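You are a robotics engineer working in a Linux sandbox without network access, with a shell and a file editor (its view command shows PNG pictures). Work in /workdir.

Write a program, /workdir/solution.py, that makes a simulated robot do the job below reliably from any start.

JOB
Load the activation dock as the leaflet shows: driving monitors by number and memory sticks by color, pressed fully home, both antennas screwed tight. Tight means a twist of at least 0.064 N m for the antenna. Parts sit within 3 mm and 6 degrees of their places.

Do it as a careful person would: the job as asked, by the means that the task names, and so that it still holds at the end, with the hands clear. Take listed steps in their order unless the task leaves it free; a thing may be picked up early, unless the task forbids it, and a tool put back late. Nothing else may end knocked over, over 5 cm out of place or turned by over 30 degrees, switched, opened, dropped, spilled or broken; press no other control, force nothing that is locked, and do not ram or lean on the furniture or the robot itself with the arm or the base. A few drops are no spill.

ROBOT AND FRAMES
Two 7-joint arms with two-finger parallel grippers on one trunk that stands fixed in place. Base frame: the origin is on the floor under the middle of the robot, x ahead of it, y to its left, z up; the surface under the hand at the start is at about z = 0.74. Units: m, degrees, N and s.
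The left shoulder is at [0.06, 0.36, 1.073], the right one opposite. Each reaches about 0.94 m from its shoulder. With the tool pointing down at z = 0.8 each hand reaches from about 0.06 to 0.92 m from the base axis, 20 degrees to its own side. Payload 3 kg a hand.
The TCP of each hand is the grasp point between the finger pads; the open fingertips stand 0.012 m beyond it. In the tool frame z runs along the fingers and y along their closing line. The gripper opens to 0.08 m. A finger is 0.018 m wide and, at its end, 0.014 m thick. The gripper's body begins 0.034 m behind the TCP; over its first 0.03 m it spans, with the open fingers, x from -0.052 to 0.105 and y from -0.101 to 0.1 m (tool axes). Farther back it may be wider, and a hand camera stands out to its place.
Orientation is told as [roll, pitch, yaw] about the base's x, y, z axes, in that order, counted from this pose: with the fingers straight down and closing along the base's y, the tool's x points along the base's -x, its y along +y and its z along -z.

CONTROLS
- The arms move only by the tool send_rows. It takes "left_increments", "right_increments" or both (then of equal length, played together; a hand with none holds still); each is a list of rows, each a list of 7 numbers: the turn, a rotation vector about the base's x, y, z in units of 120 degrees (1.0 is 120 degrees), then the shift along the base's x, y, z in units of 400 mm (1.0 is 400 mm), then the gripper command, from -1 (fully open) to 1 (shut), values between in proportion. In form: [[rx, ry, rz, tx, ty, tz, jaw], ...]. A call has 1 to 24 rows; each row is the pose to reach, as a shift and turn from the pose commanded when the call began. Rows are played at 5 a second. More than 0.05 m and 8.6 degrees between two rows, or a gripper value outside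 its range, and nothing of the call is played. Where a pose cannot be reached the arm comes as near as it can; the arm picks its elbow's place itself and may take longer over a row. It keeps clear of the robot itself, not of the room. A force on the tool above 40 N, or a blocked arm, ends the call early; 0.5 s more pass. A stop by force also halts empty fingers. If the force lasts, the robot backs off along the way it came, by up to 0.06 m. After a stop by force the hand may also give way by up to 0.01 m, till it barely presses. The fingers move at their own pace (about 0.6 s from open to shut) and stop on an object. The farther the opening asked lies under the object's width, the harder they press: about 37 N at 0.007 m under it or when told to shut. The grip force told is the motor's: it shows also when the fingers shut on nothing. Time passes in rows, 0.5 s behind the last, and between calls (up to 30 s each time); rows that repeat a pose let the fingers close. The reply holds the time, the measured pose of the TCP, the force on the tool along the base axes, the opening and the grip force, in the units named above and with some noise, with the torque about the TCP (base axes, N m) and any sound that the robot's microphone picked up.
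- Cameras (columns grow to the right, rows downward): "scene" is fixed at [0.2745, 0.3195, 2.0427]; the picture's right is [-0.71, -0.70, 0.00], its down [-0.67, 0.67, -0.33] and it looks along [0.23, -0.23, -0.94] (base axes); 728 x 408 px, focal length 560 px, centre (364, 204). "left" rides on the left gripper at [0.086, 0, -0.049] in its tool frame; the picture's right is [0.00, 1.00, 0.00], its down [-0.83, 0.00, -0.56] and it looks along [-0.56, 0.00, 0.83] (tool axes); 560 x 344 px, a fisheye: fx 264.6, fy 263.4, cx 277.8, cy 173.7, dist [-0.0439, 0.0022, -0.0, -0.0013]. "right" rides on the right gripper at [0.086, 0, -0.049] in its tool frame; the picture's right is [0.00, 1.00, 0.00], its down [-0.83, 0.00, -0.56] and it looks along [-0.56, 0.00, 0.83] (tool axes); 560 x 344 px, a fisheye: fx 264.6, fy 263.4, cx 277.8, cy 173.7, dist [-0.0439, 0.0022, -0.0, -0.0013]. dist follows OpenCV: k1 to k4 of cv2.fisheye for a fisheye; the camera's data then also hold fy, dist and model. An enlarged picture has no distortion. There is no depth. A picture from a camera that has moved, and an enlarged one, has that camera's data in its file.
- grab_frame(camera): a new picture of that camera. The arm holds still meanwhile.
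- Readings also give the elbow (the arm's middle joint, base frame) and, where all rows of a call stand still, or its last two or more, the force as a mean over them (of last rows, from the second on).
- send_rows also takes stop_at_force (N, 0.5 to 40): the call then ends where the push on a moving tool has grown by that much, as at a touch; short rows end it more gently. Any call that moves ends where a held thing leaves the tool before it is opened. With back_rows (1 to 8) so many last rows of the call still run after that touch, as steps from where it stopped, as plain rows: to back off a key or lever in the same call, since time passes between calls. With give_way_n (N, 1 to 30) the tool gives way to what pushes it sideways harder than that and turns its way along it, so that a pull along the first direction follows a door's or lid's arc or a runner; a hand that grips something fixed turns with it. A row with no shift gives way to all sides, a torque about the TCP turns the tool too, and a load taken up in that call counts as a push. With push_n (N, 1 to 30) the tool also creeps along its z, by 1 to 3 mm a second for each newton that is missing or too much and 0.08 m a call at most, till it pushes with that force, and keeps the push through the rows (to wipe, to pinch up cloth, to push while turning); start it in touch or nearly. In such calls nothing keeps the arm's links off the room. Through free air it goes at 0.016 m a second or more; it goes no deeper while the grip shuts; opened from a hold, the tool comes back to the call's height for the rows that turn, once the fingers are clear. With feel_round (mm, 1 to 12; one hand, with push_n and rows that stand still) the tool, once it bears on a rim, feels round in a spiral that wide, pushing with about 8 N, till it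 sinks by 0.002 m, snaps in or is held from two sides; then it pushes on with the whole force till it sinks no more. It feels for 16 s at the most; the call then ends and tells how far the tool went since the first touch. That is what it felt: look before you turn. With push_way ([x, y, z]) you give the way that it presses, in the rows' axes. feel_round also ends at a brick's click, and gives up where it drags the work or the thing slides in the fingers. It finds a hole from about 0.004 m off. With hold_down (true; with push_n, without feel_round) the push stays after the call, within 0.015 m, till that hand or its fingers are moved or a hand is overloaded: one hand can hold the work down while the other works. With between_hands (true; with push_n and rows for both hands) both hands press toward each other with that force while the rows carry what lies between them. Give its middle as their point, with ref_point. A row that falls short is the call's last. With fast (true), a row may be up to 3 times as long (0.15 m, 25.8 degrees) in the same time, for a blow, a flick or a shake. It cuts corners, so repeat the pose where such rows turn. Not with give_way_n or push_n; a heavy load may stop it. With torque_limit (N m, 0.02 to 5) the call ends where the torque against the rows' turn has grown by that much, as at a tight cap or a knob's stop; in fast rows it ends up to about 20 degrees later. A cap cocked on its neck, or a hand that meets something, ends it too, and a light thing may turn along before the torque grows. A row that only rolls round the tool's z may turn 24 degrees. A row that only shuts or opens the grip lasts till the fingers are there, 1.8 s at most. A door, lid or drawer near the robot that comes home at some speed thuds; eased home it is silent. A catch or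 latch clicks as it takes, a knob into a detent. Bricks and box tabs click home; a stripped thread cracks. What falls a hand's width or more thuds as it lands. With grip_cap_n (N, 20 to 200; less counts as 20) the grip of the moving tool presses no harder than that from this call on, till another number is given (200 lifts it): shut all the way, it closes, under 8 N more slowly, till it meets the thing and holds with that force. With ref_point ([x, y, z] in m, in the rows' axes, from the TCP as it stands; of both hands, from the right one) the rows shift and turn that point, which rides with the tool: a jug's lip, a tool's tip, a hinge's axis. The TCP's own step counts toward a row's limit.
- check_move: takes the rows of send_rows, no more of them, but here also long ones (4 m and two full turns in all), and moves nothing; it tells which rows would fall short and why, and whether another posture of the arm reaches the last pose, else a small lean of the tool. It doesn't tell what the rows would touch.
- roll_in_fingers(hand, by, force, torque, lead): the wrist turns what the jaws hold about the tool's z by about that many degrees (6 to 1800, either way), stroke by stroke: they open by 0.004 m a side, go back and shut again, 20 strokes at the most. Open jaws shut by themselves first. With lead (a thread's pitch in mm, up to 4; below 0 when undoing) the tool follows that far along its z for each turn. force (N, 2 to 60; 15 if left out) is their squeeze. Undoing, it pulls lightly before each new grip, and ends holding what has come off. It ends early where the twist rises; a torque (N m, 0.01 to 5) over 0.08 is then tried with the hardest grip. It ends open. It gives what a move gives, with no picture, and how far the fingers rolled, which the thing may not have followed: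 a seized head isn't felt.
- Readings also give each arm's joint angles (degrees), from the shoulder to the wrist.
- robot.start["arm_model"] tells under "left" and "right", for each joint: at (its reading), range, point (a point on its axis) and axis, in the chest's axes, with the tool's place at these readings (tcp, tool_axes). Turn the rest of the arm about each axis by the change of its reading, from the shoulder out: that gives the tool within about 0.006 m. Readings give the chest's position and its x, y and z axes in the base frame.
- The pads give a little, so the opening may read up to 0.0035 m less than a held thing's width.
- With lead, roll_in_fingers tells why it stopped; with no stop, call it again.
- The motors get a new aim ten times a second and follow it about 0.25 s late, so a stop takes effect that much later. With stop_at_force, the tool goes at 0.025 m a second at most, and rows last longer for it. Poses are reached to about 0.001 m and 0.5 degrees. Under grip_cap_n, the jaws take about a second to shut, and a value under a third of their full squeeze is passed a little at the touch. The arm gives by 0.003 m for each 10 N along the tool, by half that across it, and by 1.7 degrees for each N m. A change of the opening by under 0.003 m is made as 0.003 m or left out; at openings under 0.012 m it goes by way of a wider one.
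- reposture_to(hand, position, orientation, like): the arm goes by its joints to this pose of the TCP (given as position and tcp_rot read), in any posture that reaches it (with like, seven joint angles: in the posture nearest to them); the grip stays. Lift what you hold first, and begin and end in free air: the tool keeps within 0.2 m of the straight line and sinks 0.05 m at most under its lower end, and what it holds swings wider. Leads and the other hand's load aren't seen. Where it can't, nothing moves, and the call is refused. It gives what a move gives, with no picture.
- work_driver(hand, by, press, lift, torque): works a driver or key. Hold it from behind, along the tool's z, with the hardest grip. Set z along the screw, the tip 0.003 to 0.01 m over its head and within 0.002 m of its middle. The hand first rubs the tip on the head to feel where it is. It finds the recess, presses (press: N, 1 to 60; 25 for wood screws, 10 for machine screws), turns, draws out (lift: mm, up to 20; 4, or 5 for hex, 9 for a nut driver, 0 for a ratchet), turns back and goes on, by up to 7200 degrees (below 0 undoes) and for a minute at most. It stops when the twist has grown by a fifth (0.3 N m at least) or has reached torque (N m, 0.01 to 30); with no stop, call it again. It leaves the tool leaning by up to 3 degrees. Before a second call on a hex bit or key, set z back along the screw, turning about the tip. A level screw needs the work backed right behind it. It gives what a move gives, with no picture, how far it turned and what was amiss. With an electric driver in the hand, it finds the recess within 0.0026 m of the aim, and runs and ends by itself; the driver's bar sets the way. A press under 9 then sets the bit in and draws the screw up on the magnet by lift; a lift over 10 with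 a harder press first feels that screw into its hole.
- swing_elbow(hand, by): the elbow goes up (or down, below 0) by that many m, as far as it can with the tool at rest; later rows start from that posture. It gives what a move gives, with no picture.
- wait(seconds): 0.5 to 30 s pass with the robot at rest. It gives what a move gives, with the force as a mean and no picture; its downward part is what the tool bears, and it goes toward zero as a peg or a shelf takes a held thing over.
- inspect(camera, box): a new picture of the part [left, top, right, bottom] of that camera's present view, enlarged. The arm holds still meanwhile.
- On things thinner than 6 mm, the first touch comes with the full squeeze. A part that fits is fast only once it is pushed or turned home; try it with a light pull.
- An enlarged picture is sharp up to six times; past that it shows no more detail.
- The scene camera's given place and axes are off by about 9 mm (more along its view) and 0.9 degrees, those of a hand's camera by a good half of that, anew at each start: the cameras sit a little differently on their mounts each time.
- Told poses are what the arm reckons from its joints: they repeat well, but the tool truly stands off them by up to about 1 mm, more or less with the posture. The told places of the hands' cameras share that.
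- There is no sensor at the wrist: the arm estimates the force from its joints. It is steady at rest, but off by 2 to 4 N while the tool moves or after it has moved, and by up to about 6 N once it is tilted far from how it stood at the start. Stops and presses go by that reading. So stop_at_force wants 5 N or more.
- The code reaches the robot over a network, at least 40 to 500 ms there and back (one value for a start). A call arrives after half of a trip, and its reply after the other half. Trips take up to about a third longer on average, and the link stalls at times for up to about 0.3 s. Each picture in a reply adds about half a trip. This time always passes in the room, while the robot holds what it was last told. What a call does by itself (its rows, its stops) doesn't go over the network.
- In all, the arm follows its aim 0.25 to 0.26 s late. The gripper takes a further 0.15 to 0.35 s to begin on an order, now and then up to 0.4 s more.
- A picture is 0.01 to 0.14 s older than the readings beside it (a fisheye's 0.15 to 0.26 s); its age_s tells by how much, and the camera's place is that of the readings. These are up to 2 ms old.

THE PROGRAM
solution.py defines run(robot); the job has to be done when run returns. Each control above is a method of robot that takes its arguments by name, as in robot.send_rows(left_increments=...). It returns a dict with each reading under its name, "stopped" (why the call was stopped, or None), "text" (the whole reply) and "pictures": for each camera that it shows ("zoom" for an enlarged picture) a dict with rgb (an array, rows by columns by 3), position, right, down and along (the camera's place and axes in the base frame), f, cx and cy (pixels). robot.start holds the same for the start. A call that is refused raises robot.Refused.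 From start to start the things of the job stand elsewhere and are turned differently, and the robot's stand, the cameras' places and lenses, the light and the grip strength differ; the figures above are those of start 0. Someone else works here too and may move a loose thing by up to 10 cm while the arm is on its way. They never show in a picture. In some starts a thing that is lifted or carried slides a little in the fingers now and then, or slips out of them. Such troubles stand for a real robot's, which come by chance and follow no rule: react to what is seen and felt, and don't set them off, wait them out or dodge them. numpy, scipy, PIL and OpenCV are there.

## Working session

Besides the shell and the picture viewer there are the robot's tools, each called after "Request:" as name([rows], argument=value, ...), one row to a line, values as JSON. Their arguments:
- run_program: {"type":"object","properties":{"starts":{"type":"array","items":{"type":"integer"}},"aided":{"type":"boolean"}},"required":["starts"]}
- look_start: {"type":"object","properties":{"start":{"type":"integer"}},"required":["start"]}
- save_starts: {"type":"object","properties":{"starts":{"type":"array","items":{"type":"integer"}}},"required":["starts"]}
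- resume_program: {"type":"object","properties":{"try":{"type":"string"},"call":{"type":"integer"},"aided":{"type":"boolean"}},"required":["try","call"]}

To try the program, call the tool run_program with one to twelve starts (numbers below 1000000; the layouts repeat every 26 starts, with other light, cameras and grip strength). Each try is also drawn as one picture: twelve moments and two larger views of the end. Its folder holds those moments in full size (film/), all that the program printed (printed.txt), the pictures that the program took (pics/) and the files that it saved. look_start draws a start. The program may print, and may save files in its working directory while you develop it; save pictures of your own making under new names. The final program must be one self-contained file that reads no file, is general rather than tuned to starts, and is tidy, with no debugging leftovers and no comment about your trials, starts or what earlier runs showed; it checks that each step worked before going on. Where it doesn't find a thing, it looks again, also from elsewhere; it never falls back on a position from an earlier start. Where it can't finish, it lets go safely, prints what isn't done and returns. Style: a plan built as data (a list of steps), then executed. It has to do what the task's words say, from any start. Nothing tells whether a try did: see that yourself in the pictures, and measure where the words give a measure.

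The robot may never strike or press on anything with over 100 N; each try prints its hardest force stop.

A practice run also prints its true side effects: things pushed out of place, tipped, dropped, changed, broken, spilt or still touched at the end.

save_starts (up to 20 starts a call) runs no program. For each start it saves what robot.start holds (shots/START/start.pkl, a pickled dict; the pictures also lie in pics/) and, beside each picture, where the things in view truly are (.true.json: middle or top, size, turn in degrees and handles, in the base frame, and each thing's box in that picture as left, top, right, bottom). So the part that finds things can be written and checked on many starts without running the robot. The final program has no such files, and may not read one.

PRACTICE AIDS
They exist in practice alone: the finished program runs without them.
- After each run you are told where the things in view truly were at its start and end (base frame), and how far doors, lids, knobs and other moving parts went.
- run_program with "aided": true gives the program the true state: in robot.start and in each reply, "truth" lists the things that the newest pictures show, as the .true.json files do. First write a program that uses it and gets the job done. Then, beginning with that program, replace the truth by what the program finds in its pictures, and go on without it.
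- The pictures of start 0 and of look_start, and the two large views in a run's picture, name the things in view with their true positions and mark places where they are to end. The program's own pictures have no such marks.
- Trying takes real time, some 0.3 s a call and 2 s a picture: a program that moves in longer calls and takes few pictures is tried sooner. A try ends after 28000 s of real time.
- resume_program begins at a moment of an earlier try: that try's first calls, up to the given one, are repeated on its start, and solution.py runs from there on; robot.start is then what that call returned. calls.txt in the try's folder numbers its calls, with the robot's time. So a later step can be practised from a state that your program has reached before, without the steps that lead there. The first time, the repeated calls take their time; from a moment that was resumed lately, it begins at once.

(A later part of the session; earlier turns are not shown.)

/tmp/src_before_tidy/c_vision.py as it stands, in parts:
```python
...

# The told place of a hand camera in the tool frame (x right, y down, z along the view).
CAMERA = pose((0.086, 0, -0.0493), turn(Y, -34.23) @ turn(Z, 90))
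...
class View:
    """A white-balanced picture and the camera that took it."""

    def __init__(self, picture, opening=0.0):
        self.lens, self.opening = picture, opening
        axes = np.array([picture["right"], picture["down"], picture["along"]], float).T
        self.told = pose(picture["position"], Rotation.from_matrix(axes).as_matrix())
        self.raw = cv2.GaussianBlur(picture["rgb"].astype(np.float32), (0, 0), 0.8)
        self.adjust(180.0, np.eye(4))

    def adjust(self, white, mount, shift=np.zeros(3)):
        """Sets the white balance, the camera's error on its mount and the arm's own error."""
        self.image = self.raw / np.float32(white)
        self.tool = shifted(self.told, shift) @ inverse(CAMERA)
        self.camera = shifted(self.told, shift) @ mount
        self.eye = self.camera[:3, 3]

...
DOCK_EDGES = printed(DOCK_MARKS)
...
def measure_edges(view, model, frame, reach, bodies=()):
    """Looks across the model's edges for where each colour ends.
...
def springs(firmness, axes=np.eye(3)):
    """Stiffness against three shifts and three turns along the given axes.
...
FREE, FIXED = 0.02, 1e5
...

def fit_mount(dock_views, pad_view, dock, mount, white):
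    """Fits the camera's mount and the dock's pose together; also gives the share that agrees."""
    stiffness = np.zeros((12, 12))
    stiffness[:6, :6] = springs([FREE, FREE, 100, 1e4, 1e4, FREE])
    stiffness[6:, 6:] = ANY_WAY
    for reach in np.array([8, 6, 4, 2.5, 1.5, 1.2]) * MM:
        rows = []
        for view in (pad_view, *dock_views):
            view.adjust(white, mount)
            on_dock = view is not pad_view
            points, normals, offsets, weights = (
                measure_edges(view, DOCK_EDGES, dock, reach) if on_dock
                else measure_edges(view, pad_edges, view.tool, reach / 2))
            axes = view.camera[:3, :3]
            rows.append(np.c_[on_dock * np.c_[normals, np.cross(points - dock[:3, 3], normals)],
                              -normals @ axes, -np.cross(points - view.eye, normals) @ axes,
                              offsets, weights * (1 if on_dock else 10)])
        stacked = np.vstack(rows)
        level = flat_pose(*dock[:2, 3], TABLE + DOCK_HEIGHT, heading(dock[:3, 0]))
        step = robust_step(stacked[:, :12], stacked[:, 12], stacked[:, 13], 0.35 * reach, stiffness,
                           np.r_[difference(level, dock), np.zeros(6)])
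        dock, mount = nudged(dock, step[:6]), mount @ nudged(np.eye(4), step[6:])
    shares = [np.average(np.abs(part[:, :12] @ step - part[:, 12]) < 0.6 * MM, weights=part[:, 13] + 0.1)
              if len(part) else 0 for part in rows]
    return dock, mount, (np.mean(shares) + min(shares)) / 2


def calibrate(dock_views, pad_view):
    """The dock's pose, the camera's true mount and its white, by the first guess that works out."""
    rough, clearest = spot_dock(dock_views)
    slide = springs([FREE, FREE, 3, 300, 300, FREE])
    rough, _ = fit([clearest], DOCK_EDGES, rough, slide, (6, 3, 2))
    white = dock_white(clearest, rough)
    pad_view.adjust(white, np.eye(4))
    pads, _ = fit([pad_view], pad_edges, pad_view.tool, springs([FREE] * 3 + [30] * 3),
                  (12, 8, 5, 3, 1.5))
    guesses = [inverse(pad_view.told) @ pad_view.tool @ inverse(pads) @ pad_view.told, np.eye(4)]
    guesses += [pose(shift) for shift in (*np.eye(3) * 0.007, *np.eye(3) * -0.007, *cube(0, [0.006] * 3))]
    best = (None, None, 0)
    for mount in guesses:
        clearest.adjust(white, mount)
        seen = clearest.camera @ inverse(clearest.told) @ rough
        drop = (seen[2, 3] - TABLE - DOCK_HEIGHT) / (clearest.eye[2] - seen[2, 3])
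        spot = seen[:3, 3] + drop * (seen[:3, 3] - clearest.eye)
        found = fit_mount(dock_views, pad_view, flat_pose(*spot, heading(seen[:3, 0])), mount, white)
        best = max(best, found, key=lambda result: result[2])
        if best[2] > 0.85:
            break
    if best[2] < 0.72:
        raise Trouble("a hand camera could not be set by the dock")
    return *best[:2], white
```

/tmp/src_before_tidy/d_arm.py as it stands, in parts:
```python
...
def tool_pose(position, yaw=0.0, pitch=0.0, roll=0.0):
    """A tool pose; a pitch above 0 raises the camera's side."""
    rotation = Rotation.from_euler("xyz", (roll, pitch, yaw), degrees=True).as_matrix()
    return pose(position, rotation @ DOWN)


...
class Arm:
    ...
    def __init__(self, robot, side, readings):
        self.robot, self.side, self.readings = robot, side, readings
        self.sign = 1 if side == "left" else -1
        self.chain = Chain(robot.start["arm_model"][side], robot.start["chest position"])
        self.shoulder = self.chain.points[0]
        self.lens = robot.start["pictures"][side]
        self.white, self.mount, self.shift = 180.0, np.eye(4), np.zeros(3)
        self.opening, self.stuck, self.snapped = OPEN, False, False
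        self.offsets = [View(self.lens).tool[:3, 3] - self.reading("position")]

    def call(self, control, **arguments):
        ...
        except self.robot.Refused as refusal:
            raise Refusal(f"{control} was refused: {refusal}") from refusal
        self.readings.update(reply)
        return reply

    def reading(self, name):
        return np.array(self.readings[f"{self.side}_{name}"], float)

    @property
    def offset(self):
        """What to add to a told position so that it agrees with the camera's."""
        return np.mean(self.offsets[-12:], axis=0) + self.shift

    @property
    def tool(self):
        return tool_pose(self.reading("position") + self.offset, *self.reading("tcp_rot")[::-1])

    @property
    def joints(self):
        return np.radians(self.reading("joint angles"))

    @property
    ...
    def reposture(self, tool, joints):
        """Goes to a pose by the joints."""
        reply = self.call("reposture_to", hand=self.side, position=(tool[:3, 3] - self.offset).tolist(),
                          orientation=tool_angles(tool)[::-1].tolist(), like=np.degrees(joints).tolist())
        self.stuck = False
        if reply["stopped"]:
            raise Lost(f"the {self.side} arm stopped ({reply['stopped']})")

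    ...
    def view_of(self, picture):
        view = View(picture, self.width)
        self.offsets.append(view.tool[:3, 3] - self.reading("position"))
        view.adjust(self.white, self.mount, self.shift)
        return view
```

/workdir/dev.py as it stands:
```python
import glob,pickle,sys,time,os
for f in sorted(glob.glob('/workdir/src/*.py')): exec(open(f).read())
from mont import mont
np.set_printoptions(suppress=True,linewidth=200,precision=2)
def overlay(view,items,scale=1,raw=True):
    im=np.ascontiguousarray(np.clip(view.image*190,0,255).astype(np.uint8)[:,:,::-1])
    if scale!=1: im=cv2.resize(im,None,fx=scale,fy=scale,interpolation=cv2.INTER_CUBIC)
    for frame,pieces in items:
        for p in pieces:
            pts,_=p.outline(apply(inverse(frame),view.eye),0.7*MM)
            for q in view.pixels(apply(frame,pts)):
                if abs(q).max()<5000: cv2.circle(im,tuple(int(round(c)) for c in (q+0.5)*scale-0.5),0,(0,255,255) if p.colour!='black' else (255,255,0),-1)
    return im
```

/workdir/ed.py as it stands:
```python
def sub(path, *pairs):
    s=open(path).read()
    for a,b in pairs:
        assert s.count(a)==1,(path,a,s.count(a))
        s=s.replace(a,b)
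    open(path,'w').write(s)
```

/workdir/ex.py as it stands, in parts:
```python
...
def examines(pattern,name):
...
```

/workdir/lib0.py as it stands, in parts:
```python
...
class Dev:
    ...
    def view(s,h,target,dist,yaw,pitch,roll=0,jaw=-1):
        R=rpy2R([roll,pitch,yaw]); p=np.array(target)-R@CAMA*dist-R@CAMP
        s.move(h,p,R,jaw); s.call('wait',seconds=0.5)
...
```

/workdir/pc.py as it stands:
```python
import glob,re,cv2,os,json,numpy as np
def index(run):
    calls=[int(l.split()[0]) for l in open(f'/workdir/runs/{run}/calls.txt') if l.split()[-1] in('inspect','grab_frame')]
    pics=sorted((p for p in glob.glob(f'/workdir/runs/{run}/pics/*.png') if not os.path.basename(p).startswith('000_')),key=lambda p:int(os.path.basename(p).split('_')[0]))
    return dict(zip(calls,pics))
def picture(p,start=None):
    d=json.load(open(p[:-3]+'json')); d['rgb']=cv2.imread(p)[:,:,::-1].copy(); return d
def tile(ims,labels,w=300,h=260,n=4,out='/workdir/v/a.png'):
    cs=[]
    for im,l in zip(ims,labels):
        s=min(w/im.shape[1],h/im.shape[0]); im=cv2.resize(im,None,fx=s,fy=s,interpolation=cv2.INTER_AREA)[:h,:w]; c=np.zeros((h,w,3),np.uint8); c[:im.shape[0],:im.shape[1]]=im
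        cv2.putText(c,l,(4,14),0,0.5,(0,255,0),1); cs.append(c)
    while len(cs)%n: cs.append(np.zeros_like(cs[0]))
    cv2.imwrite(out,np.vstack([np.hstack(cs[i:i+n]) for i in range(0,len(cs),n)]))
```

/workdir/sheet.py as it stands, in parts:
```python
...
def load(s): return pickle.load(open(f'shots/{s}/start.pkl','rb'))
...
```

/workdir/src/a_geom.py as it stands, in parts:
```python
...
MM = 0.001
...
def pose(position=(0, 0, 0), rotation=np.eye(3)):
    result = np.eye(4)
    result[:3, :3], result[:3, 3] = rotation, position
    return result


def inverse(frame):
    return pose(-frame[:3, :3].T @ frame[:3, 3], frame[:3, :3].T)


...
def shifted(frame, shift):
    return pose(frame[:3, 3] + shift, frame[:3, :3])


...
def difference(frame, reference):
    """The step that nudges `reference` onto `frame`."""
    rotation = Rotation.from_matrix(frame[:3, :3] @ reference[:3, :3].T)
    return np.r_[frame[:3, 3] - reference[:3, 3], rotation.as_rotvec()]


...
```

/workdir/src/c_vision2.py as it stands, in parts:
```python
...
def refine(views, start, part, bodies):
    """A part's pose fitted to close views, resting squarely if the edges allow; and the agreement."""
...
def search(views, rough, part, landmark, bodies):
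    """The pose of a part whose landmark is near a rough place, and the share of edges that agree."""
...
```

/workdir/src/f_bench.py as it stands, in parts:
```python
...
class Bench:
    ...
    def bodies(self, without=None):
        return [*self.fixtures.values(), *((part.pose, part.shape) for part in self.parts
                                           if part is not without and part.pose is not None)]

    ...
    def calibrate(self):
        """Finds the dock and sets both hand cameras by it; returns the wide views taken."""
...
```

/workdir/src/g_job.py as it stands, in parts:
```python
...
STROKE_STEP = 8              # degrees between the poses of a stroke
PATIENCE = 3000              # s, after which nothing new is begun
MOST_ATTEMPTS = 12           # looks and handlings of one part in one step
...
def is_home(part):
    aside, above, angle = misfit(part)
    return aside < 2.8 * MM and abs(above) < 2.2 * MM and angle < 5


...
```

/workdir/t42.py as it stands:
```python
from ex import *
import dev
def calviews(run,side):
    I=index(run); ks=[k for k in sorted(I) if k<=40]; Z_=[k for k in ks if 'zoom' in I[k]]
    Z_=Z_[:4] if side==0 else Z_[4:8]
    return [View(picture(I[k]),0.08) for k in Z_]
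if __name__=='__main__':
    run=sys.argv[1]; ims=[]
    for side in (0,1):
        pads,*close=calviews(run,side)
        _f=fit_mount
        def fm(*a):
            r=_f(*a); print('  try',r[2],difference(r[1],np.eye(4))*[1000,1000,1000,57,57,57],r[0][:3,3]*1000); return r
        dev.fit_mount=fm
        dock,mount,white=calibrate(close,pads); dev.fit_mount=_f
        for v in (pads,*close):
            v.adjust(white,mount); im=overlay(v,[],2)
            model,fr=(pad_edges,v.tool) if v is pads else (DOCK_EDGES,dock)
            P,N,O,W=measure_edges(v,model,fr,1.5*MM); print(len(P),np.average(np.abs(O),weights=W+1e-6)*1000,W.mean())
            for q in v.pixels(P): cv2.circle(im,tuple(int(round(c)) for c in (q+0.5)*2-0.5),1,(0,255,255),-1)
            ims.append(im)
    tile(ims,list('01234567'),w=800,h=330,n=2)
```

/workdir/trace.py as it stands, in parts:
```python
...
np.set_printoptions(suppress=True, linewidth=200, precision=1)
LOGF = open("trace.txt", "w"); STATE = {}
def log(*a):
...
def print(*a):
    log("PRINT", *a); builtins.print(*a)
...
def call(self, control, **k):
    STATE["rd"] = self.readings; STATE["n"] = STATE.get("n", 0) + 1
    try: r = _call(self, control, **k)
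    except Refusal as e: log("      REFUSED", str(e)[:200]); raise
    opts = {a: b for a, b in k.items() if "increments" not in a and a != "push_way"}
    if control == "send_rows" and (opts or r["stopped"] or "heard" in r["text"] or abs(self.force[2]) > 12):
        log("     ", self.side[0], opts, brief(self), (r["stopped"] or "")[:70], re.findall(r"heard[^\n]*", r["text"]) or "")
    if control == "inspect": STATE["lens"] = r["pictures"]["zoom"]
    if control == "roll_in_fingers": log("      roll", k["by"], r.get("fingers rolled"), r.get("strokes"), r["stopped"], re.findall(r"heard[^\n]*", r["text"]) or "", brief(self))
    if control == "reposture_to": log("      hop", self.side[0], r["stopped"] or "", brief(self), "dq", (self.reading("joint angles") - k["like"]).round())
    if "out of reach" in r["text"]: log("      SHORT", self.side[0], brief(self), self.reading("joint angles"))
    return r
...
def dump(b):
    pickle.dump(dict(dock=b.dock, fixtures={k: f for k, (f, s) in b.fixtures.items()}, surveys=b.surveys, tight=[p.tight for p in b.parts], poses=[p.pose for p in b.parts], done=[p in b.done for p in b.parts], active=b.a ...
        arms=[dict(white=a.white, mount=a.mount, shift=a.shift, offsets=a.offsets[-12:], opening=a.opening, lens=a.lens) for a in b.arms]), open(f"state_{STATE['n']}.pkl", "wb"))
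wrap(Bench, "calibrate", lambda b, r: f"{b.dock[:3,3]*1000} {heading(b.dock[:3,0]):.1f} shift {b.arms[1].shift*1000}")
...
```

```bash
cd /workdir; cat > t45.py <<'EOF'
from ex import *
for f in sorted(glob.glob('shots/*/start.pkl'),key=lambda f:int(f.split('/')[1])):
    if int(f.split('/')[1])<26: continue
    s=pickle.load(open(f,'rb')); out=[]
    for side in ('left','right'):
        tool=tool_pose(s[side+'_position'],*s[side+'_tcp_rot'][::-1]); v=View(s['pictures'][side])
        out.append((difference(inverse(tool)@v.told,CAMERA)*[1000,1000,1000,57,57,57]).round(1))
    print(f.split('/')[1],*out,s['pictures']['right']['f'],s['pictures']['scene']['f'],np.array(s['pictures']['scene']['position']))
EOF
python t45.py
```

```text
78 [-0.1 -0.7  0.  -0.1 -0.1  0. ] [-0.2  0.5 -0.4 -0.  -0.   0.1] 264.6 560.5 [0.13 0.24 2.03]
100 [ 1.6 -0.1  0.3 -0.  -0.  -0. ] [-0.5 -0.   0.1 -0.1 -0.  -0.1] 264.6 560.5 [ 0.36 -0.22  2.08]
117 [-0.2 -0.4 -0.1  0.1  0.  -0.1] [ 2.5  0.2  1.7  0.1  0.  -0.1] 264.6 448.4 [ 0.39 -0.27  1.72]
9001 [ 0.9 -0.1  0.  -0.1 -0.1 -0.1] [-0.1  0.   0.  -0.  -0.  -0. ] 264.6 467.0 [0.26 0.64 1.43]
9002 [ 0.5 -0.4  0.2  0.  -0.   0. ] [-0.7  0.4  0.7  0.  -0.   0.1] 264.6 560.5 [0.25 0.21 2.08]
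9003 [ 0.   0.8 -0.3  0.   0.   0. ] [-0.  -0.2  0.   0.  -0.   0. ] 264.6 484.3 [ 0.5  -0.14  1.74]
9004 [-0.6  0.5 -0.3  0.1  0.   0. ] [0.4 0.  0.2 0.1 0.  0.1] 264.6 413.6 [0.45 0.02 1.75]
9005 [ 0.5 -0.5  0.1  0.   0.   0. ] [-0.3  0.2 -0.1  0.   0.   0. ] 264.6 383.2 [ 0.48 -0.06  1.75]
9006 [-0.5  0.2 -0.1 -0.  -0.   0. ] [ 0.3 -0.4 -0.1 -0.1 -0.   0. ] 264.6 501.4 [ 0.52 -0.34  1.73]
9007 [ 0.1 -1.1 -0.2  0.  -0.   0. ] [-0.3  0.3 -0.2  0.  -0.1  0.1] 264.6 560.5 [0.28 0.23 2.05]
9008 [ 0.4 -0.3  0.3 -0.   0.1  0. ] [-0.4 -0.1 -0.2 -0.   0.1  0. ] 264.6 415.8 [0.51 0.02 1.76]
9009 [-0.7 -0.3 -0.2 -0.   0.   0. ] [ 0.4  0.4 -0.2 -0.   0.   0.1] 264.6 444.0 [ 0.39 -0.13  1.77]
9010 [ 0.5  0.5  0.1 -0.  -0.   0. ] [ 0.  -0.1 -0.2 -0.  -0.   0. ] 264.6 538.9 [ 0.47 -0.33  1.69]
9011 [-0.2  0.5 -0.2  0.   0.  -0. ] [ 0.2 -0.3 -0.  -0.  -0.  -0. ] 264.6 560.5 [ 0.43 -0.31  1.71]
9012 [-0.3 -0.2 -0.2  0.1  0.   0.1] [ 0.5  0.2 -0.   0.  -0.  -0. ] 264.6 407.5 [ 0.55 -0.2   1.76]
9013 [ 0.1 -0.5 -0.1  0.   0.1 -0. ] [-0.   0.3 -0.3  0.   0.  -0.1] 264.6 394.9 [ 0.36 -0.12  1.7 ]
9014 [ 0.2  0.5  0.2 -0.  -0.1 -0. ] [-0.2 -0.2 -0.3 -0.  -0.1 -0. ] 264.6 560.5 [0.32 0.77 1.8 ]
9015 [ 0.5  0.   0.1 -0.  -0.1 -0.1] [-0.3  0.2 -0.2  0.   0.   0. ] 264.6 560.5 [ 0.39 -0.42  2.01]
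9016 [-0.2 -0.6 -0.1  0.1 -0.   0.1] [0.3 0.4 0.1 0.  0.  0.1] 264.6 483.8 [ 0.52 -0.17  1.76]
9017 [-0.1 -0.1  0.4  0.1  0.  -0.1] [ 0.   0.4  0.   0.1  0.  -0. ] 264.6 560.5 [0.07 0.97 1.36]
9018 [ 0.9  0.5 -0.  -0.  -0.1 -0. ] [-0.2  0.   0.  -0.  -0.1 -0. ] 264.6 439.2 [0.5  0.05 1.72]
9019 [-0.9 -0.1 -0.1  0.   0.  -0.1] [ 0.4  0.3 -0.1  0.   0.  -0.1] 264.6 438.6 [ 0.45 -0.2   1.76]
9020 [ 0.1 -0.4  0.  -0.   0.1 -0.1] [ 0.3  0.5 -0.3 -0.   0.1 -0.1] 264.6 459.9 [ 0.58 -0.28  1.71]
9021 [-0.5 -0.3  0.2 -0.   0.1 -0. ] [ 0.3  0.2 -0.1  0.   0.1  0. ] 264.6 337.7 [ 0.46 -0.12  1.72]
9022 [ 0.7 -0.3  0.2  0.1  0.1  0.1] [-0.3  0.2 -0.1  0.1 -0.   0.1] 264.6 334.7 [0.47 0.   1.77]
9023 [ 0.3  0.4 -0.1  0.   0.  -0. ] [-0.3 -0.3 -0.3  0.  -0.  -0. ] 264.6 560.5 [ 0.21 -0.28  2.05]
9024 [ 0.1 -0.5 -0.2  0.1  0.1 -0. ] [-0.2  0.3  0.   0.1  0.1 -0. ] 264.6 496.1 [0.48 0.71 1.36]
9025 [ 0.6  0.3 -0.  -0.   0.  -0.1] [-0.2  0.1 -0.3  0.  -0.  -0.1] 264.6 498.1 [ 0.56 -0.2   1.71]
9026 [-1.1  0.6  1.7 -0.1  0.   0.1] [ 0.  -0.1  0.  -0.1  0.   0.1] 264.6 560.5 [0.09 0.91 1.53]
9027 [-0.3 -0.4  0.2 -0.  -0.   0.1] [-0.1  0.4 -0.1 -0.   0.   0.1] 264.6 456.0 [0.27 0.61 1.49]
9028 [-0.4  0.9 -0.2 -0.1 -0.  -0.1] [ 0.3 -0.4 -0.4 -0.  -0.   0. ] 264.6 560.5 [0.19 0.26 2.05]
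9029 [-0.6 -0.6  0.2  0.   0.1 -0. ] [ 2.8  0.3  1.6  0.   0.1 -0. ] 264.6 560.5 [0.35 0.21 2.06]
9030 [ 0.1  0.3  0.2 -0.1  0.  -0.1] [-0.1  0.  -0.1 -0.   0.1 -0.1] 264.6 506.5 [0.39 0.72 1.45]
9031 [0.4 0.3 0.1 0.  0.  0. ] [-0.3 -0.3  0.2  0.1 -0.   0. ] 264.6 401.6 [ 0.45 -0.14  1.73]
9032 [-0.3 -0.6 -0.1 -0.1  0.   0. ] [ 0.1  0.5 -0.1 -0.1  0.   0.1] 264.6 523.0 [ 0.52 -0.3   1.75]
9033 [ 0.5  0.1 -0.1 -0.   0.   0.1] [-0.2 -0.2 -0.1 -0.   0.1  0.1] 264.6 560.5 [0.   0.88 1.49]
9034 [ 0.6  0.4 -0.2  0.  -0.   0. ] [-0.5 -0.3 -0.3  0.   0.   0. ] 264.6 459.8 [0.5  0.18 1.76]
9035 [-0.5  0.8 -0.1  0.1  0.  -0. ] [-0.  -0.4 -0.4  0.1  0.   0.1] 264.6 560.5 [ 0.26 -0.    2.1 ]
9036 [-0.7  0.1 -0.1  0.   0.  -0. ] [ 0.1 -0.2 -0.2  0.   0.   0. ] 264.6 443.4 [ 0.47 -0.27  1.71]
9037 [-0.3 -0.5  0.1  0.1 -0.  -0. ] [-0.   0.7  0.   0.1  0.   0. ] 264.6 484.5 [ 0.39 -0.2   1.76]
```

```bash
cd /workdir; cat > t46.py <<'EOF'
from t42 import *
def tourviews(run,side):
    I=index(run); ks=[k for k in sorted(I) if 'scene' not in I[k]][10*side:10*side+10]
    return [View(picture(I[k]),0.08) for k in ks]
def resid(close,pads,dock):
    out=[]
    for v in (pads,*close):
        P,N,O,W=measure_edges(v,pad_edges,v.tool,0.6*MM) if v is pads else measure_edges(v,DOCK_EDGES,dock,1.2*MM)
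        out.append(np.average(np.abs(O),weights=W+1e-6)*1000)
    return np.array(out)
R=[]
for run in sorted(f.split('/')[1] for f in glob.glob('runs/02[69]_start*/trace.txt')):
    n=min(int(re.search(r'state_(\d+)',f)[1]) for f in glob.glob(f'runs/{run}/state_*.pkl'))
    st=pickle.load(open(f'runs/{run}/state_{n}.pkl','rb'))
    if n>48: continue
    for side in (0,1):
        off=np.array(st['arms'][side]['offsets']); off=off[1:] if len(off)==11 else off[:10]
        V=tourviews(run,side); off=off-(st['arms'][side]['shift']*0)
        A=np.vstack([np.c_[v.tool[:3,:3],np.eye(3)] for v in V]+[np.c_[np.zeros((3,3)),np.diag([0,0,1.])]]); y=np.r_[off.ravel(),0,0,0]
        cb=np.linalg.lstsq(A,y,rcond=None)[0]
        line=f'{run[4:]} {side} c={cb[:3]*1000} b={cb[3:]*1000} rms={np.std(A@cb-y)*1000:.2f}'
        rr=[]
        for mode in 'abc':
            V=tourviews(run,side)
            for v,o in zip(V,off):
                if mode=='b': v.told=shifted(v.told,-o)
                if mode=='c': v.told=shifted(v.told,-v.tool[:3,:3]@cb[:3])
                v.adjust(180.,np.eye(4))
            pads,close=V[2],[V[3],V[5],V[7]]
            dock,mount,white=calibrate(close,pads)
            for v in (pads,*close): v.adjust(white,mount)
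            r=resid(close,pads,dock); rr.append(r[1:].mean()); line+=f' | {r[1:].mean():.3f}'
        R.append(rr); print(line,flush=True)
print(np.mean(R,axis=0)*100,np.median(R,axis=0)*100)
EOF
python t46.py
```

```text
start100 0 c=[0.77 0.12 0.41] b=[-0.74 -0.26  0.02] rms=0.11 | 0.083 | 0.076 | 0.079
start100 1 c=[ 0.11  0.1  -0.08] b=[0.63 0.27 0.14] rms=0.14 | 0.182 | 0.165 | 0.174
start102 0 c=[-1.39  0.17  2.53] b=[-0.25  0.39  0.15] rms=0.12 | 0.368 | 0.125 | 0.121
start102 1 c=[ 0.01 -0.11 -0.01] b=[ 0.13 -0.34  0.09] rms=0.11 | 0.136 | 0.128 | 0.136
start78 0 c=[0.11 0.05 0.05] b=[ 0.04 -0.54  0.01] rms=0.09 | 0.104 | 0.100 | 0.107
start78 1 c=[ 0.05 -0.01  0.1 ] b=[0.25 0.47 0.2 ] rms=0.17 | 0.236 | 0.245 | 0.244
start82 0 c=[ 0.08 -0.07  0.13] b=[0.47 0.27 0.14] rms=0.13 | 0.127 | 0.122 | 0.124
start82 1 c=[ 0.25 -0.13  0.14] b=[-0.46  0.07 -0.02] rms=0.11 | 0.125 | 0.125 | 0.125
start83 0 c=[0.1  0.02 0.16] b=[-0.04  0.48  0.14] rms=0.13 | 0.163 | 0.174 | 0.163
start83 1 c=[-0.07 -0.03  0.07] b=[ 0.1  -0.43  0.09] rms=0.13 | 0.100 | 0.102 | 0.103
start86 0 c=[0.21 0.06 0.15] b=[ 0.38  0.05 -0.01] rms=0.10 | 0.125 | 0.133 | 0.131
start86 1 c=[-1.65  0.02  2.56] b=[-0.07  0.39 -0.11] rms=0.12 | 0.213 | 0.171 | 0.155
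start88 0 c=[-0.03  0.05 -0.02] b=[ 0.52 -0.48  0.05] rms=0.13 | 0.105 | 0.095 | 0.104
start88 1 c=[ 0.16 -0.09  0.03] b=[-0.22  0.29  0.07] rms=0.12 | 0.106 | 0.101 | 0.104
start89 0 c=[ 0.22  0.05 -0.04] b=[-0.14  0.75 -0.04] rms=0.11 | 0.123 | 0.119 | 0.126
start89 1 c=[0.12 0.09 0.14] b=[ 0.2  -0.29  0.15] rms=0.13 | 0.116 | 0.127 | 0.120
start92 0 c=[ 0.19  0.01 -0.01] b=[-0.44  0.56  0.07] rms=0.12 | 0.172 | 0.185 | 0.171
start92 1 c=[ 0.23 -0.05 -0.08] b=[ 0.28 -0.3   0.05] rms=0.18 | 0.144 | 0.149 | 0.148
start93 0 c=[-0.    0.18  0.27] b=[ 0.3  -0.35  0.22] rms=0.17 | 0.093 | 0.105 | 0.100
start93 1 c=[ 0.17 -0.09 -0.02] b=[-0.17  0.4   0.07] rms=0.13 | 0.105 | 0.112 | 0.107
start94 0 c=[0.09 0.   0.34] b=[0.48 0.2  0.14] rms=0.17 | 0.103 | 0.102 | 0.096
start94 1 c=[0.12 0.01 0.1 ] b=[-0.03 -0.27  0.1 ] rms=0.13 | 0.135 | 0.128 | 0.132
start95 0 c=[ 0.08 -0.03  0.1 ] b=[ 0.25 -0.72  0.17] rms=0.11 | 0.094 | 0.100 | 0.095
start95 1 c=[ 0.28  0.04 -0.06] b=[0.1  0.46 0.04] rms=0.10 | 0.109 | 0.108 | 0.106
start105 0 c=[-0.03  0.09  0.21] b=[0.68 0.2  0.17] rms=0.12 | 0.112 | 0.088 | 0.106
start105 1 c=[0.05 0.01 0.05] b=[-0.23  0.11  0.12] rms=0.12 | 0.174 | 0.173 | 0.175
start106 0 c=[0.12 0.   0.16] b=[0.31 0.43 0.11] rms=0.10 | 0.100 | 0.112 | 0.108
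start106 1 c=[ 0.08 -0.08  0.17] b=[-0.21 -0.18  0.1 ] rms=0.12 | 0.108 | 0.115 | 0.104
start110 0 c=[0.06 0.09 0.05] b=[ 0.18  0.64 -0.08] rms=0.16 | 0.144 | 0.125 | 0.145
start110 1 c=[ 0.04 -0.    0.09] b=[-0.06 -0.37  0.06] rms=0.08 | 0.108 | 0.121 | 0.107
start111 0 c=[ 0.09 -0.13  0.16] b=[ 0.22 -0.53  0.1 ] rms=0.13 | 0.112 | 0.100 | 0.103
start111 1 c=[ 0.17 -0.22  0.03] b=[-0.08  0.31  0.06] rms=0.11 | 0.161 | 0.155 | 0.156
start113 0 c=[-0.03 -0.04  0.23] b=[-0.22  0.64  0.05] rms=0.10 | 0.093 | 0.090 | 0.105
start113 1 c=[ 0.14  0.05 -0.03] b=[ 0.08 -0.12 -0.02] rms=0.09 | 0.165 | 0.160 | 0.171
start116 0 c=[ 0.03 -0.07 -0.02] b=[ 0.14  0.51 -0.09] rms=0.12 | 0.150 | 0.167 | 0.150
start116 1 c=[ 0.47 -0.13  0.42] b=[-0.18 -0.48  0.16] rms=0.15 | 0.110 | 0.087 | 0.095
start117 0 c=[0.01 0.24 0.08] b=[ 0.24 -0.52  0.05] rms=0.12 | 0.121 | 0.117 | 0.126
start117 1 c=[2.71 0.09 2.02] b=[-0.06  0.11  0.14] rms=0.12 | 0.252 | 0.113 | 0.116
start125 0 c=[-0.06  0.06  0.16] b=[ 0.59 -0.03  0.22] rms=0.18 | 0.113 | 0.170 | 0.120
start125 1 c=[ 0.03 -0.01 -0.05] b=[-0.35  0.19  0.07] rms=0.17 | 0.133 | 0.170 | 0.134
start127 0 c=[0.14 0.09 0.2 ] b=[-0.69  0.    0.03] rms=0.14 | 0.142 | 0.138 | 0.137
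start127 1 c=[0.11 0.09 0.06] b=[0.36 0.11 0.03] rms=0.11 | 0.086 | 0.089 | 0.086
start129 0 c=[-0.09  0.05  0.14] b=[-0.39 -0.33  0.18] rms=0.20 | 0.091 | 0.108 | 0.090
start129 1 c=[ 0.13 -0.07  0.12] b=[0.19 0.03 0.04] rms=0.18 | 0.115 | 0.129 | 0.117
[13.54 12.78 12.54] [11.86 12.17 12.02]
```

```bash
cd /workdir; cat > t47.py <<'EOF'
from t42 import *
import inspect as _i, dev
def tourviews(run,side):
    I=index(run); ks=[k for k in sorted(I) if 'scene' not in I[k]][10*side:10*side+10]
    return [View(picture(I[k]),0.08) for k in ks]
src=open('src/c_vision.py').read(); i=src.index('def fit_mount'); j=src.index('def calibrate'); FM=src[i:j]
out={}
for run in sorted(f.split('/')[1] for f in glob.glob(f'runs/{sys.argv[1]}_start*/trace.txt')):
    n=min(int(re.search(r'state_(\d+)',f)[1]) for f in glob.glob(f'runs/{run}/state_*.pkl'))
    st=pickle.load(open(f'runs/{run}/state_{n}.pkl','rb'))
    if n>48: continue
    EX=[]
    for _,n,b,part,views,truth,tl in examines(run,''):
        side=b.arms.index(b.active)
        if sum(e[0]==side for e in EX)<7 and np.linalg.norm(truth-part.centre)<6*MM and part.number: EX.append((side,b,part,views,truth))
    line=run[4:]
    for name,zs in (('old',100),('b',100),('free','FREE')):
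        exec(FM.replace('FREE, FREE, 100,',f'FREE, FREE, {zs},'),dev.__dict__)
        cal=[]
        for side in (0,1):
            off=np.array(st['arms'][side]['offsets']); off=off[1:] if len(off)==11 else off[:10]
            V=tourviews(run,side)
            for v,o in zip(V,off):
                if name!='old': v.told=shifted(v.told,-o)
                v.adjust(180.,np.eye(4))
            dock,mount,white=dev.calibrate([V[3],V[5],V[7]],V[2])
            if side==0: D=np.r_[dock[:2,3],0.774]
            cal.append((white,mount,D-dock[:3,3]))
        E=[[],[]]
        for side,b,part,views,truth in EX:
            vs=[]
            for v,o in zip(views,b.active.offsets[-2:]):
                w=View(v.lens,v.opening)
                if name!='old': w.told=shifted(w.told,-o)
                w.adjust(*cal[side]); vs.append(w)
            fr,a=refine(vs,part.pose,part,b.bodies(part)); E[side].append([*(fr[:3,3]-truth)*1000,a])
        if min(map(len,E))==0: break
        m=[np.median(e,axis=0) for e in E]
        out.setdefault(name,[]).append([abs(m[0][2]),abs(m[1][2]),np.linalg.norm((m[0]-m[1])[:2]),abs(m[0][2]-m[1][2]),m[0][3],m[1][3]])
        line+=f' | {name} z {m[0][2]:+.1f} {m[1][2]:+.1f} xy {np.linalg.norm((m[0]-m[1])[:2]):.1f} a {m[0][3]:.2f} {m[1][3]:.2f}'
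    print(line,flush=True)
for k,v in out.items(): print(k,np.mean(v,axis=0),np.max(v,axis=0))
EOF
export OMP_NUM_THREADS=1; (python t47.py 026 > v/o1.txt 2>&1 &) ; python t47.py 029; sleep 20; cat v/o1.txt
```

```text
start105 | old z -0.1 +0.4 xy 0.1 a 0.95 0.83 | b z +0.0 +0.4 xy 0.3 a 0.91 0.80 | free z +0.2 +0.3 xy 0.3 a 0.90 0.79
start106 | old z +0.5 +0.6 xy 0.4 a 0.85 0.80 | b z +0.4 +0.3 xy 0.4 a 0.83 0.79 | free z +0.2 +0.3 xy 0.4 a 0.84 0.79
start110 | old z +0.3 +0.4 xy 0.4 a 0.92 0.88 | b z +0.3 +0.3 xy 0.7 a 0.85 0.84 | free z +0.2 +0.6 xy 0.6 a 0.90 0.80
start111 | old z +0.3 +0.9 xy 0.2 a 0.92 0.89 | b z +0.2 +0.8 xy 0.4 a 0.93 0.94 | free z +0.5 +0.2 xy 0.6 a 0.93 0.94
start113 | old z +0.5 +0.0 xy 0.4 a 0.91 0.86 | b z +0.6 -0.3 xy 0.3 a 0.92 0.87 | free z +0.4 +0.5 xy 0.1 a 0.92 0.85
start116 | old z -0.3 -0.5 xy 0.2 a 0.96 0.96 | b z +0.0 +0.2 xy 0.5 a 0.96 0.95 | free z +0.4 -0.1 xy 0.5 a 0.94 0.95
start117 | old z +0.8 -3.3 xy 0.8 a 0.77 0.65 | b z +0.9 -0.1 xy 0.2 a 0.80 0.83 | free z +0.2 -0.1 xy 0.1 a 0.80 0.83
start125 | old z +0.3 -0.7 xy 0.3 a 0.77 0.91 | b z +0.3 -1.0 xy 0.4 a 0.74 0.91 | free z +0.1 -0.6 xy 0.4 a 0.75 0.91
start127 | old z -0.0 +0.6 xy 0.5 a 0.89 0.90 | b z -0.2 +0.4 xy 0.7 a 0.84 0.89 | free z +0.4 +0.4 xy 0.6 a 0.83 0.89
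start129 | old z +0.1 +0.2 xy 0.1 a 0.87 0.90 | b z +0.2 +0.1 xy 0.2 a 0.91 0.92 | free z +0.3 +0.5 xy 0.2 a 0.90 0.90
old [0.32 0.77 0.33 0.78 0.88 0.86] [0.76 3.34 0.82 4.1  0.96 0.96]
b [0.31 0.38 0.41 0.51 0.87 0.88] [0.88 1.01 0.71 1.35 0.96 0.95]
free [0.28 0.35 0.38 0.28 0.87 0.87] [0.52 0.65 0.59 0.75 0.94 0.95]
start100 | old z -0.6 +1.5 xy 0.7 a 0.89 0.89 | b z -0.1 +1.2 xy 0.3 a 0.90 0.88 | free z +0.0 +0.1 xy 0.4 a 0.90 0.90
start102 | old z -0.2 +0.2 xy 0.3 a 0.60 0.88 | b z +0.4 +0.2 xy 0.2 a 0.92 0.87 | free z +0.5 +0.3 xy 0.2 a 0.92 0.87
start78 | old z +0.6 +1.4 xy 0.3 a 0.92 0.74 | b z +0.4 +1.0 xy 0.1 a 0.93 0.84 | free z -0.1 -0.8 xy 0.5 a 0.92 0.85
start82 | old z -0.3 +0.3 xy 0.3 a 0.87 0.78 | b z -0.1 +0.0 xy 0.5 a 0.90 0.78 | free z +0.1 +0.0 xy 0.4 a 0.89 0.79
start83 | old z +0.2 +0.5 xy 0.3 a 0.90 0.84 | b z -0.0 +0.3 xy 0.6 a 0.89 0.84 | free z -0.1 +0.0 xy 0.6 a 0.89 0.85
start86 | old z +0.2 -1.6 xy 0.6 a 0.76 0.50 | b z +0.4 +0.6 xy 0.8 a 0.85 0.88 | free z +0.6 +0.5 xy 0.8 a 0.84 0.88
start88 | old z +0.5 +0.3 xy 0.2 a 0.88 0.94 | b z +0.5 +0.3 xy 0.2 a 0.88 0.96 | free z -0.1 +0.5 xy 0.3 a 0.94 0.96
start89 | old z +0.5 +0.2 xy 0.2 a 0.97 0.90 | b z +0.5 -0.1 xy 0.2 a 0.92 0.89 | free z +0.7 -0.1 xy 0.2 a 0.91 0.89
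start92 | old z +0.1 +0.3 xy 0.2 a 0.88 0.84 | b z -0.1 +0.0 xy 0.6 a 0.89 0.87 | free z -0.2 +0.1 xy 0.5 a 0.89 0.87
start93 | old z +0.1 -0.1 xy 0.2 a 0.90 0.90 | b z +0.1 -0.1 xy 0.4 a 0.91 0.89 | free z +0.0 +0.3 xy 0.3 a 0.91 0.91
start94 | old z +0.2 +0.1 xy 0.6 a 0.86 0.84 | b z +0.2 +0.3 xy 0.7 a 0.88 0.79 | free z +0.3 +0.8 xy 0.6 a 0.88 0.84
```

```bash
cd /workdir; cat > /tmp/e.py <<'EOF'
from ed import sub
sub('src/c_vision.py',
('''# The told place of a hand camera in the tool frame (x right, y down, z along the view).''',
 '''# The nominal place of a hand camera in the tool frame (x right, y down, z along the view).'''),
('''    """A white-balanced picture and the camera that took it."""

    def __init__(self, picture, opening=0.0):
        self.lens, self.opening = picture, opening
        axes = np.array([picture["right"], picture["down"], picture["along"]], float).T
        self.told = pose(picture["position"], Rotation.from_matrix(axes).as_matrix())
''','''    """A white-balanced picture and the camera that took it; a hand's comes with its opening and TCP."""

    def __init__(self, picture, opening=0.0, tcp=None):
        self.lens, self.opening = picture, opening
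        axes = Rotation.from_matrix(np.transpose([picture[name] for name in ("right", "down", "along")]))
        self.told = pose(picture["position"], axes.as_matrix())
        if tcp is not None:
            self.told = pose(tcp, axes.as_matrix() @ CAMERA[:3, :3].T) @ CAMERA
'''),
('springs([FREE, FREE, 100, 1e4, 1e4, FREE])','springs([FREE, FREE, FREE, 1e4, 1e4, FREE])'))
sub('src/d_arm.py',
('''        self.offsets = [View(self.lens).tool[:3, 3] - self.reading("position")]
''',''),
('''    @property
    def offset(self):
        """What to add to a told position so that it agrees with the camera's."""
        return np.mean(self.offsets[-12:], axis=0) + self.shift

''',''),
('self.reading("position") + self.offset','self.reading("position") + self.shift'),
('(tool[:3, 3] - self.offset)','(tool[:3, 3] - self.shift)'),
('''        view = View(picture, self.width)
        self.offsets.append(view.tool[:3, 3] - self.reading("position"))
''','''        view = View(picture, self.width, self.reading("position"))
'''))
sub('src/g_job.py',('abs(above) < 2.2 * MM','above < 2.2 * MM'),('PATIENCE = 3000 ','PATIENCE = 4800 '))
sub('trace.py',(' offsets=a.offsets[-12:],',''),
('''    if control == "inspect": STATE["lens"] = r["pictures"]["zoom"]''','''    if control == "inspect": STATE["lens"] = r["pictures"]["zoom"]
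    if control in ("inspect", "grab_frame"): builtins.print(STATE["n"] + 1, self.side, *self.reading("position"), self.width, file=TCPF, flush=True)'''),
('STATE = {}','STATE = {}; TCPF = open("tcp.txt", "w")'))
EOF
python /tmp/e.py; grep -n "offset" src/d_arm.py resume.py fake.py ex.py | head -20; cat resume.py; ./mk.sh trace.py; awk 'length>110' src/*.py
```

```text
src/d_arm.py:118:        offset = unit(flange * (1, 1, 0))
src/d_arm.py:120:            span = flange - WRIST_OFFSET * offset
src/d_arm.py:129:            offset = np.cross(way, wrist_hinge)
src/d_arm.py:132:        twist = np.arctan2(dot(-offset, tools[..., :3, 1]), dot(-offset, tools[..., :3, 0]))
fake.py:68:    for a in b.arms: a.offsets=[np.zeros(3)]; b.park(a)

def restore(robot, run, n):
    """A bench as dumped at call n (+1) of a run."""
    st = pickle.load(open(f"/workdir/runs/{run}/state_{n}.pkl", "rb"))
    start = pickle.load(open("/workdir/shots/0/start.pkl", "rb"))
    if "lens" in st["arms"][0]: start = {**start, "pictures": {s: a.pop("lens") for s, a in zip(("left", "right"), st["arms"])}}
    class Fake: pass
    fake = Fake(); fake.start = start
    b = Bench(fake, make_parts()); b.robot = robot
    for a, d in zip(b.arms, st["arms"]): a.robot = robot; a.__dict__.update(d)
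    b.dock = st["dock"]; b.active = {a.side: a for a in b.arms}.get(st["active"])
    fx = st["fixtures"]
    if not isinstance(fx, dict): fx = dict(zip(("dock", "leaflet", "left holder", "right holder"), [f for f, _ in fx]))
    b.fixtures = {k: (f, DOCK_SHAPE + DOCK_PRINT if k == "dock" else LEAFLET_SHAPE if k == "leaflet" else HOLDER_SHAPE) for k, f in fx.items()}
    b.surveys = st.get("surveys", 1)
    for p, t in zip(b.parts, st.get("tight", [])): p.tight = t
    for p, f, d in zip(b.parts, st["poses"], st["done"]):
        p.pose = f; p.home = b.dock @ pose(np.array(p.slot) * MM)
        if d: b.done.add(p)
    STATE["n"] = n + 1
    b.arms[0].call("wait", seconds=0.5)
    return b, Fitter(b)
```

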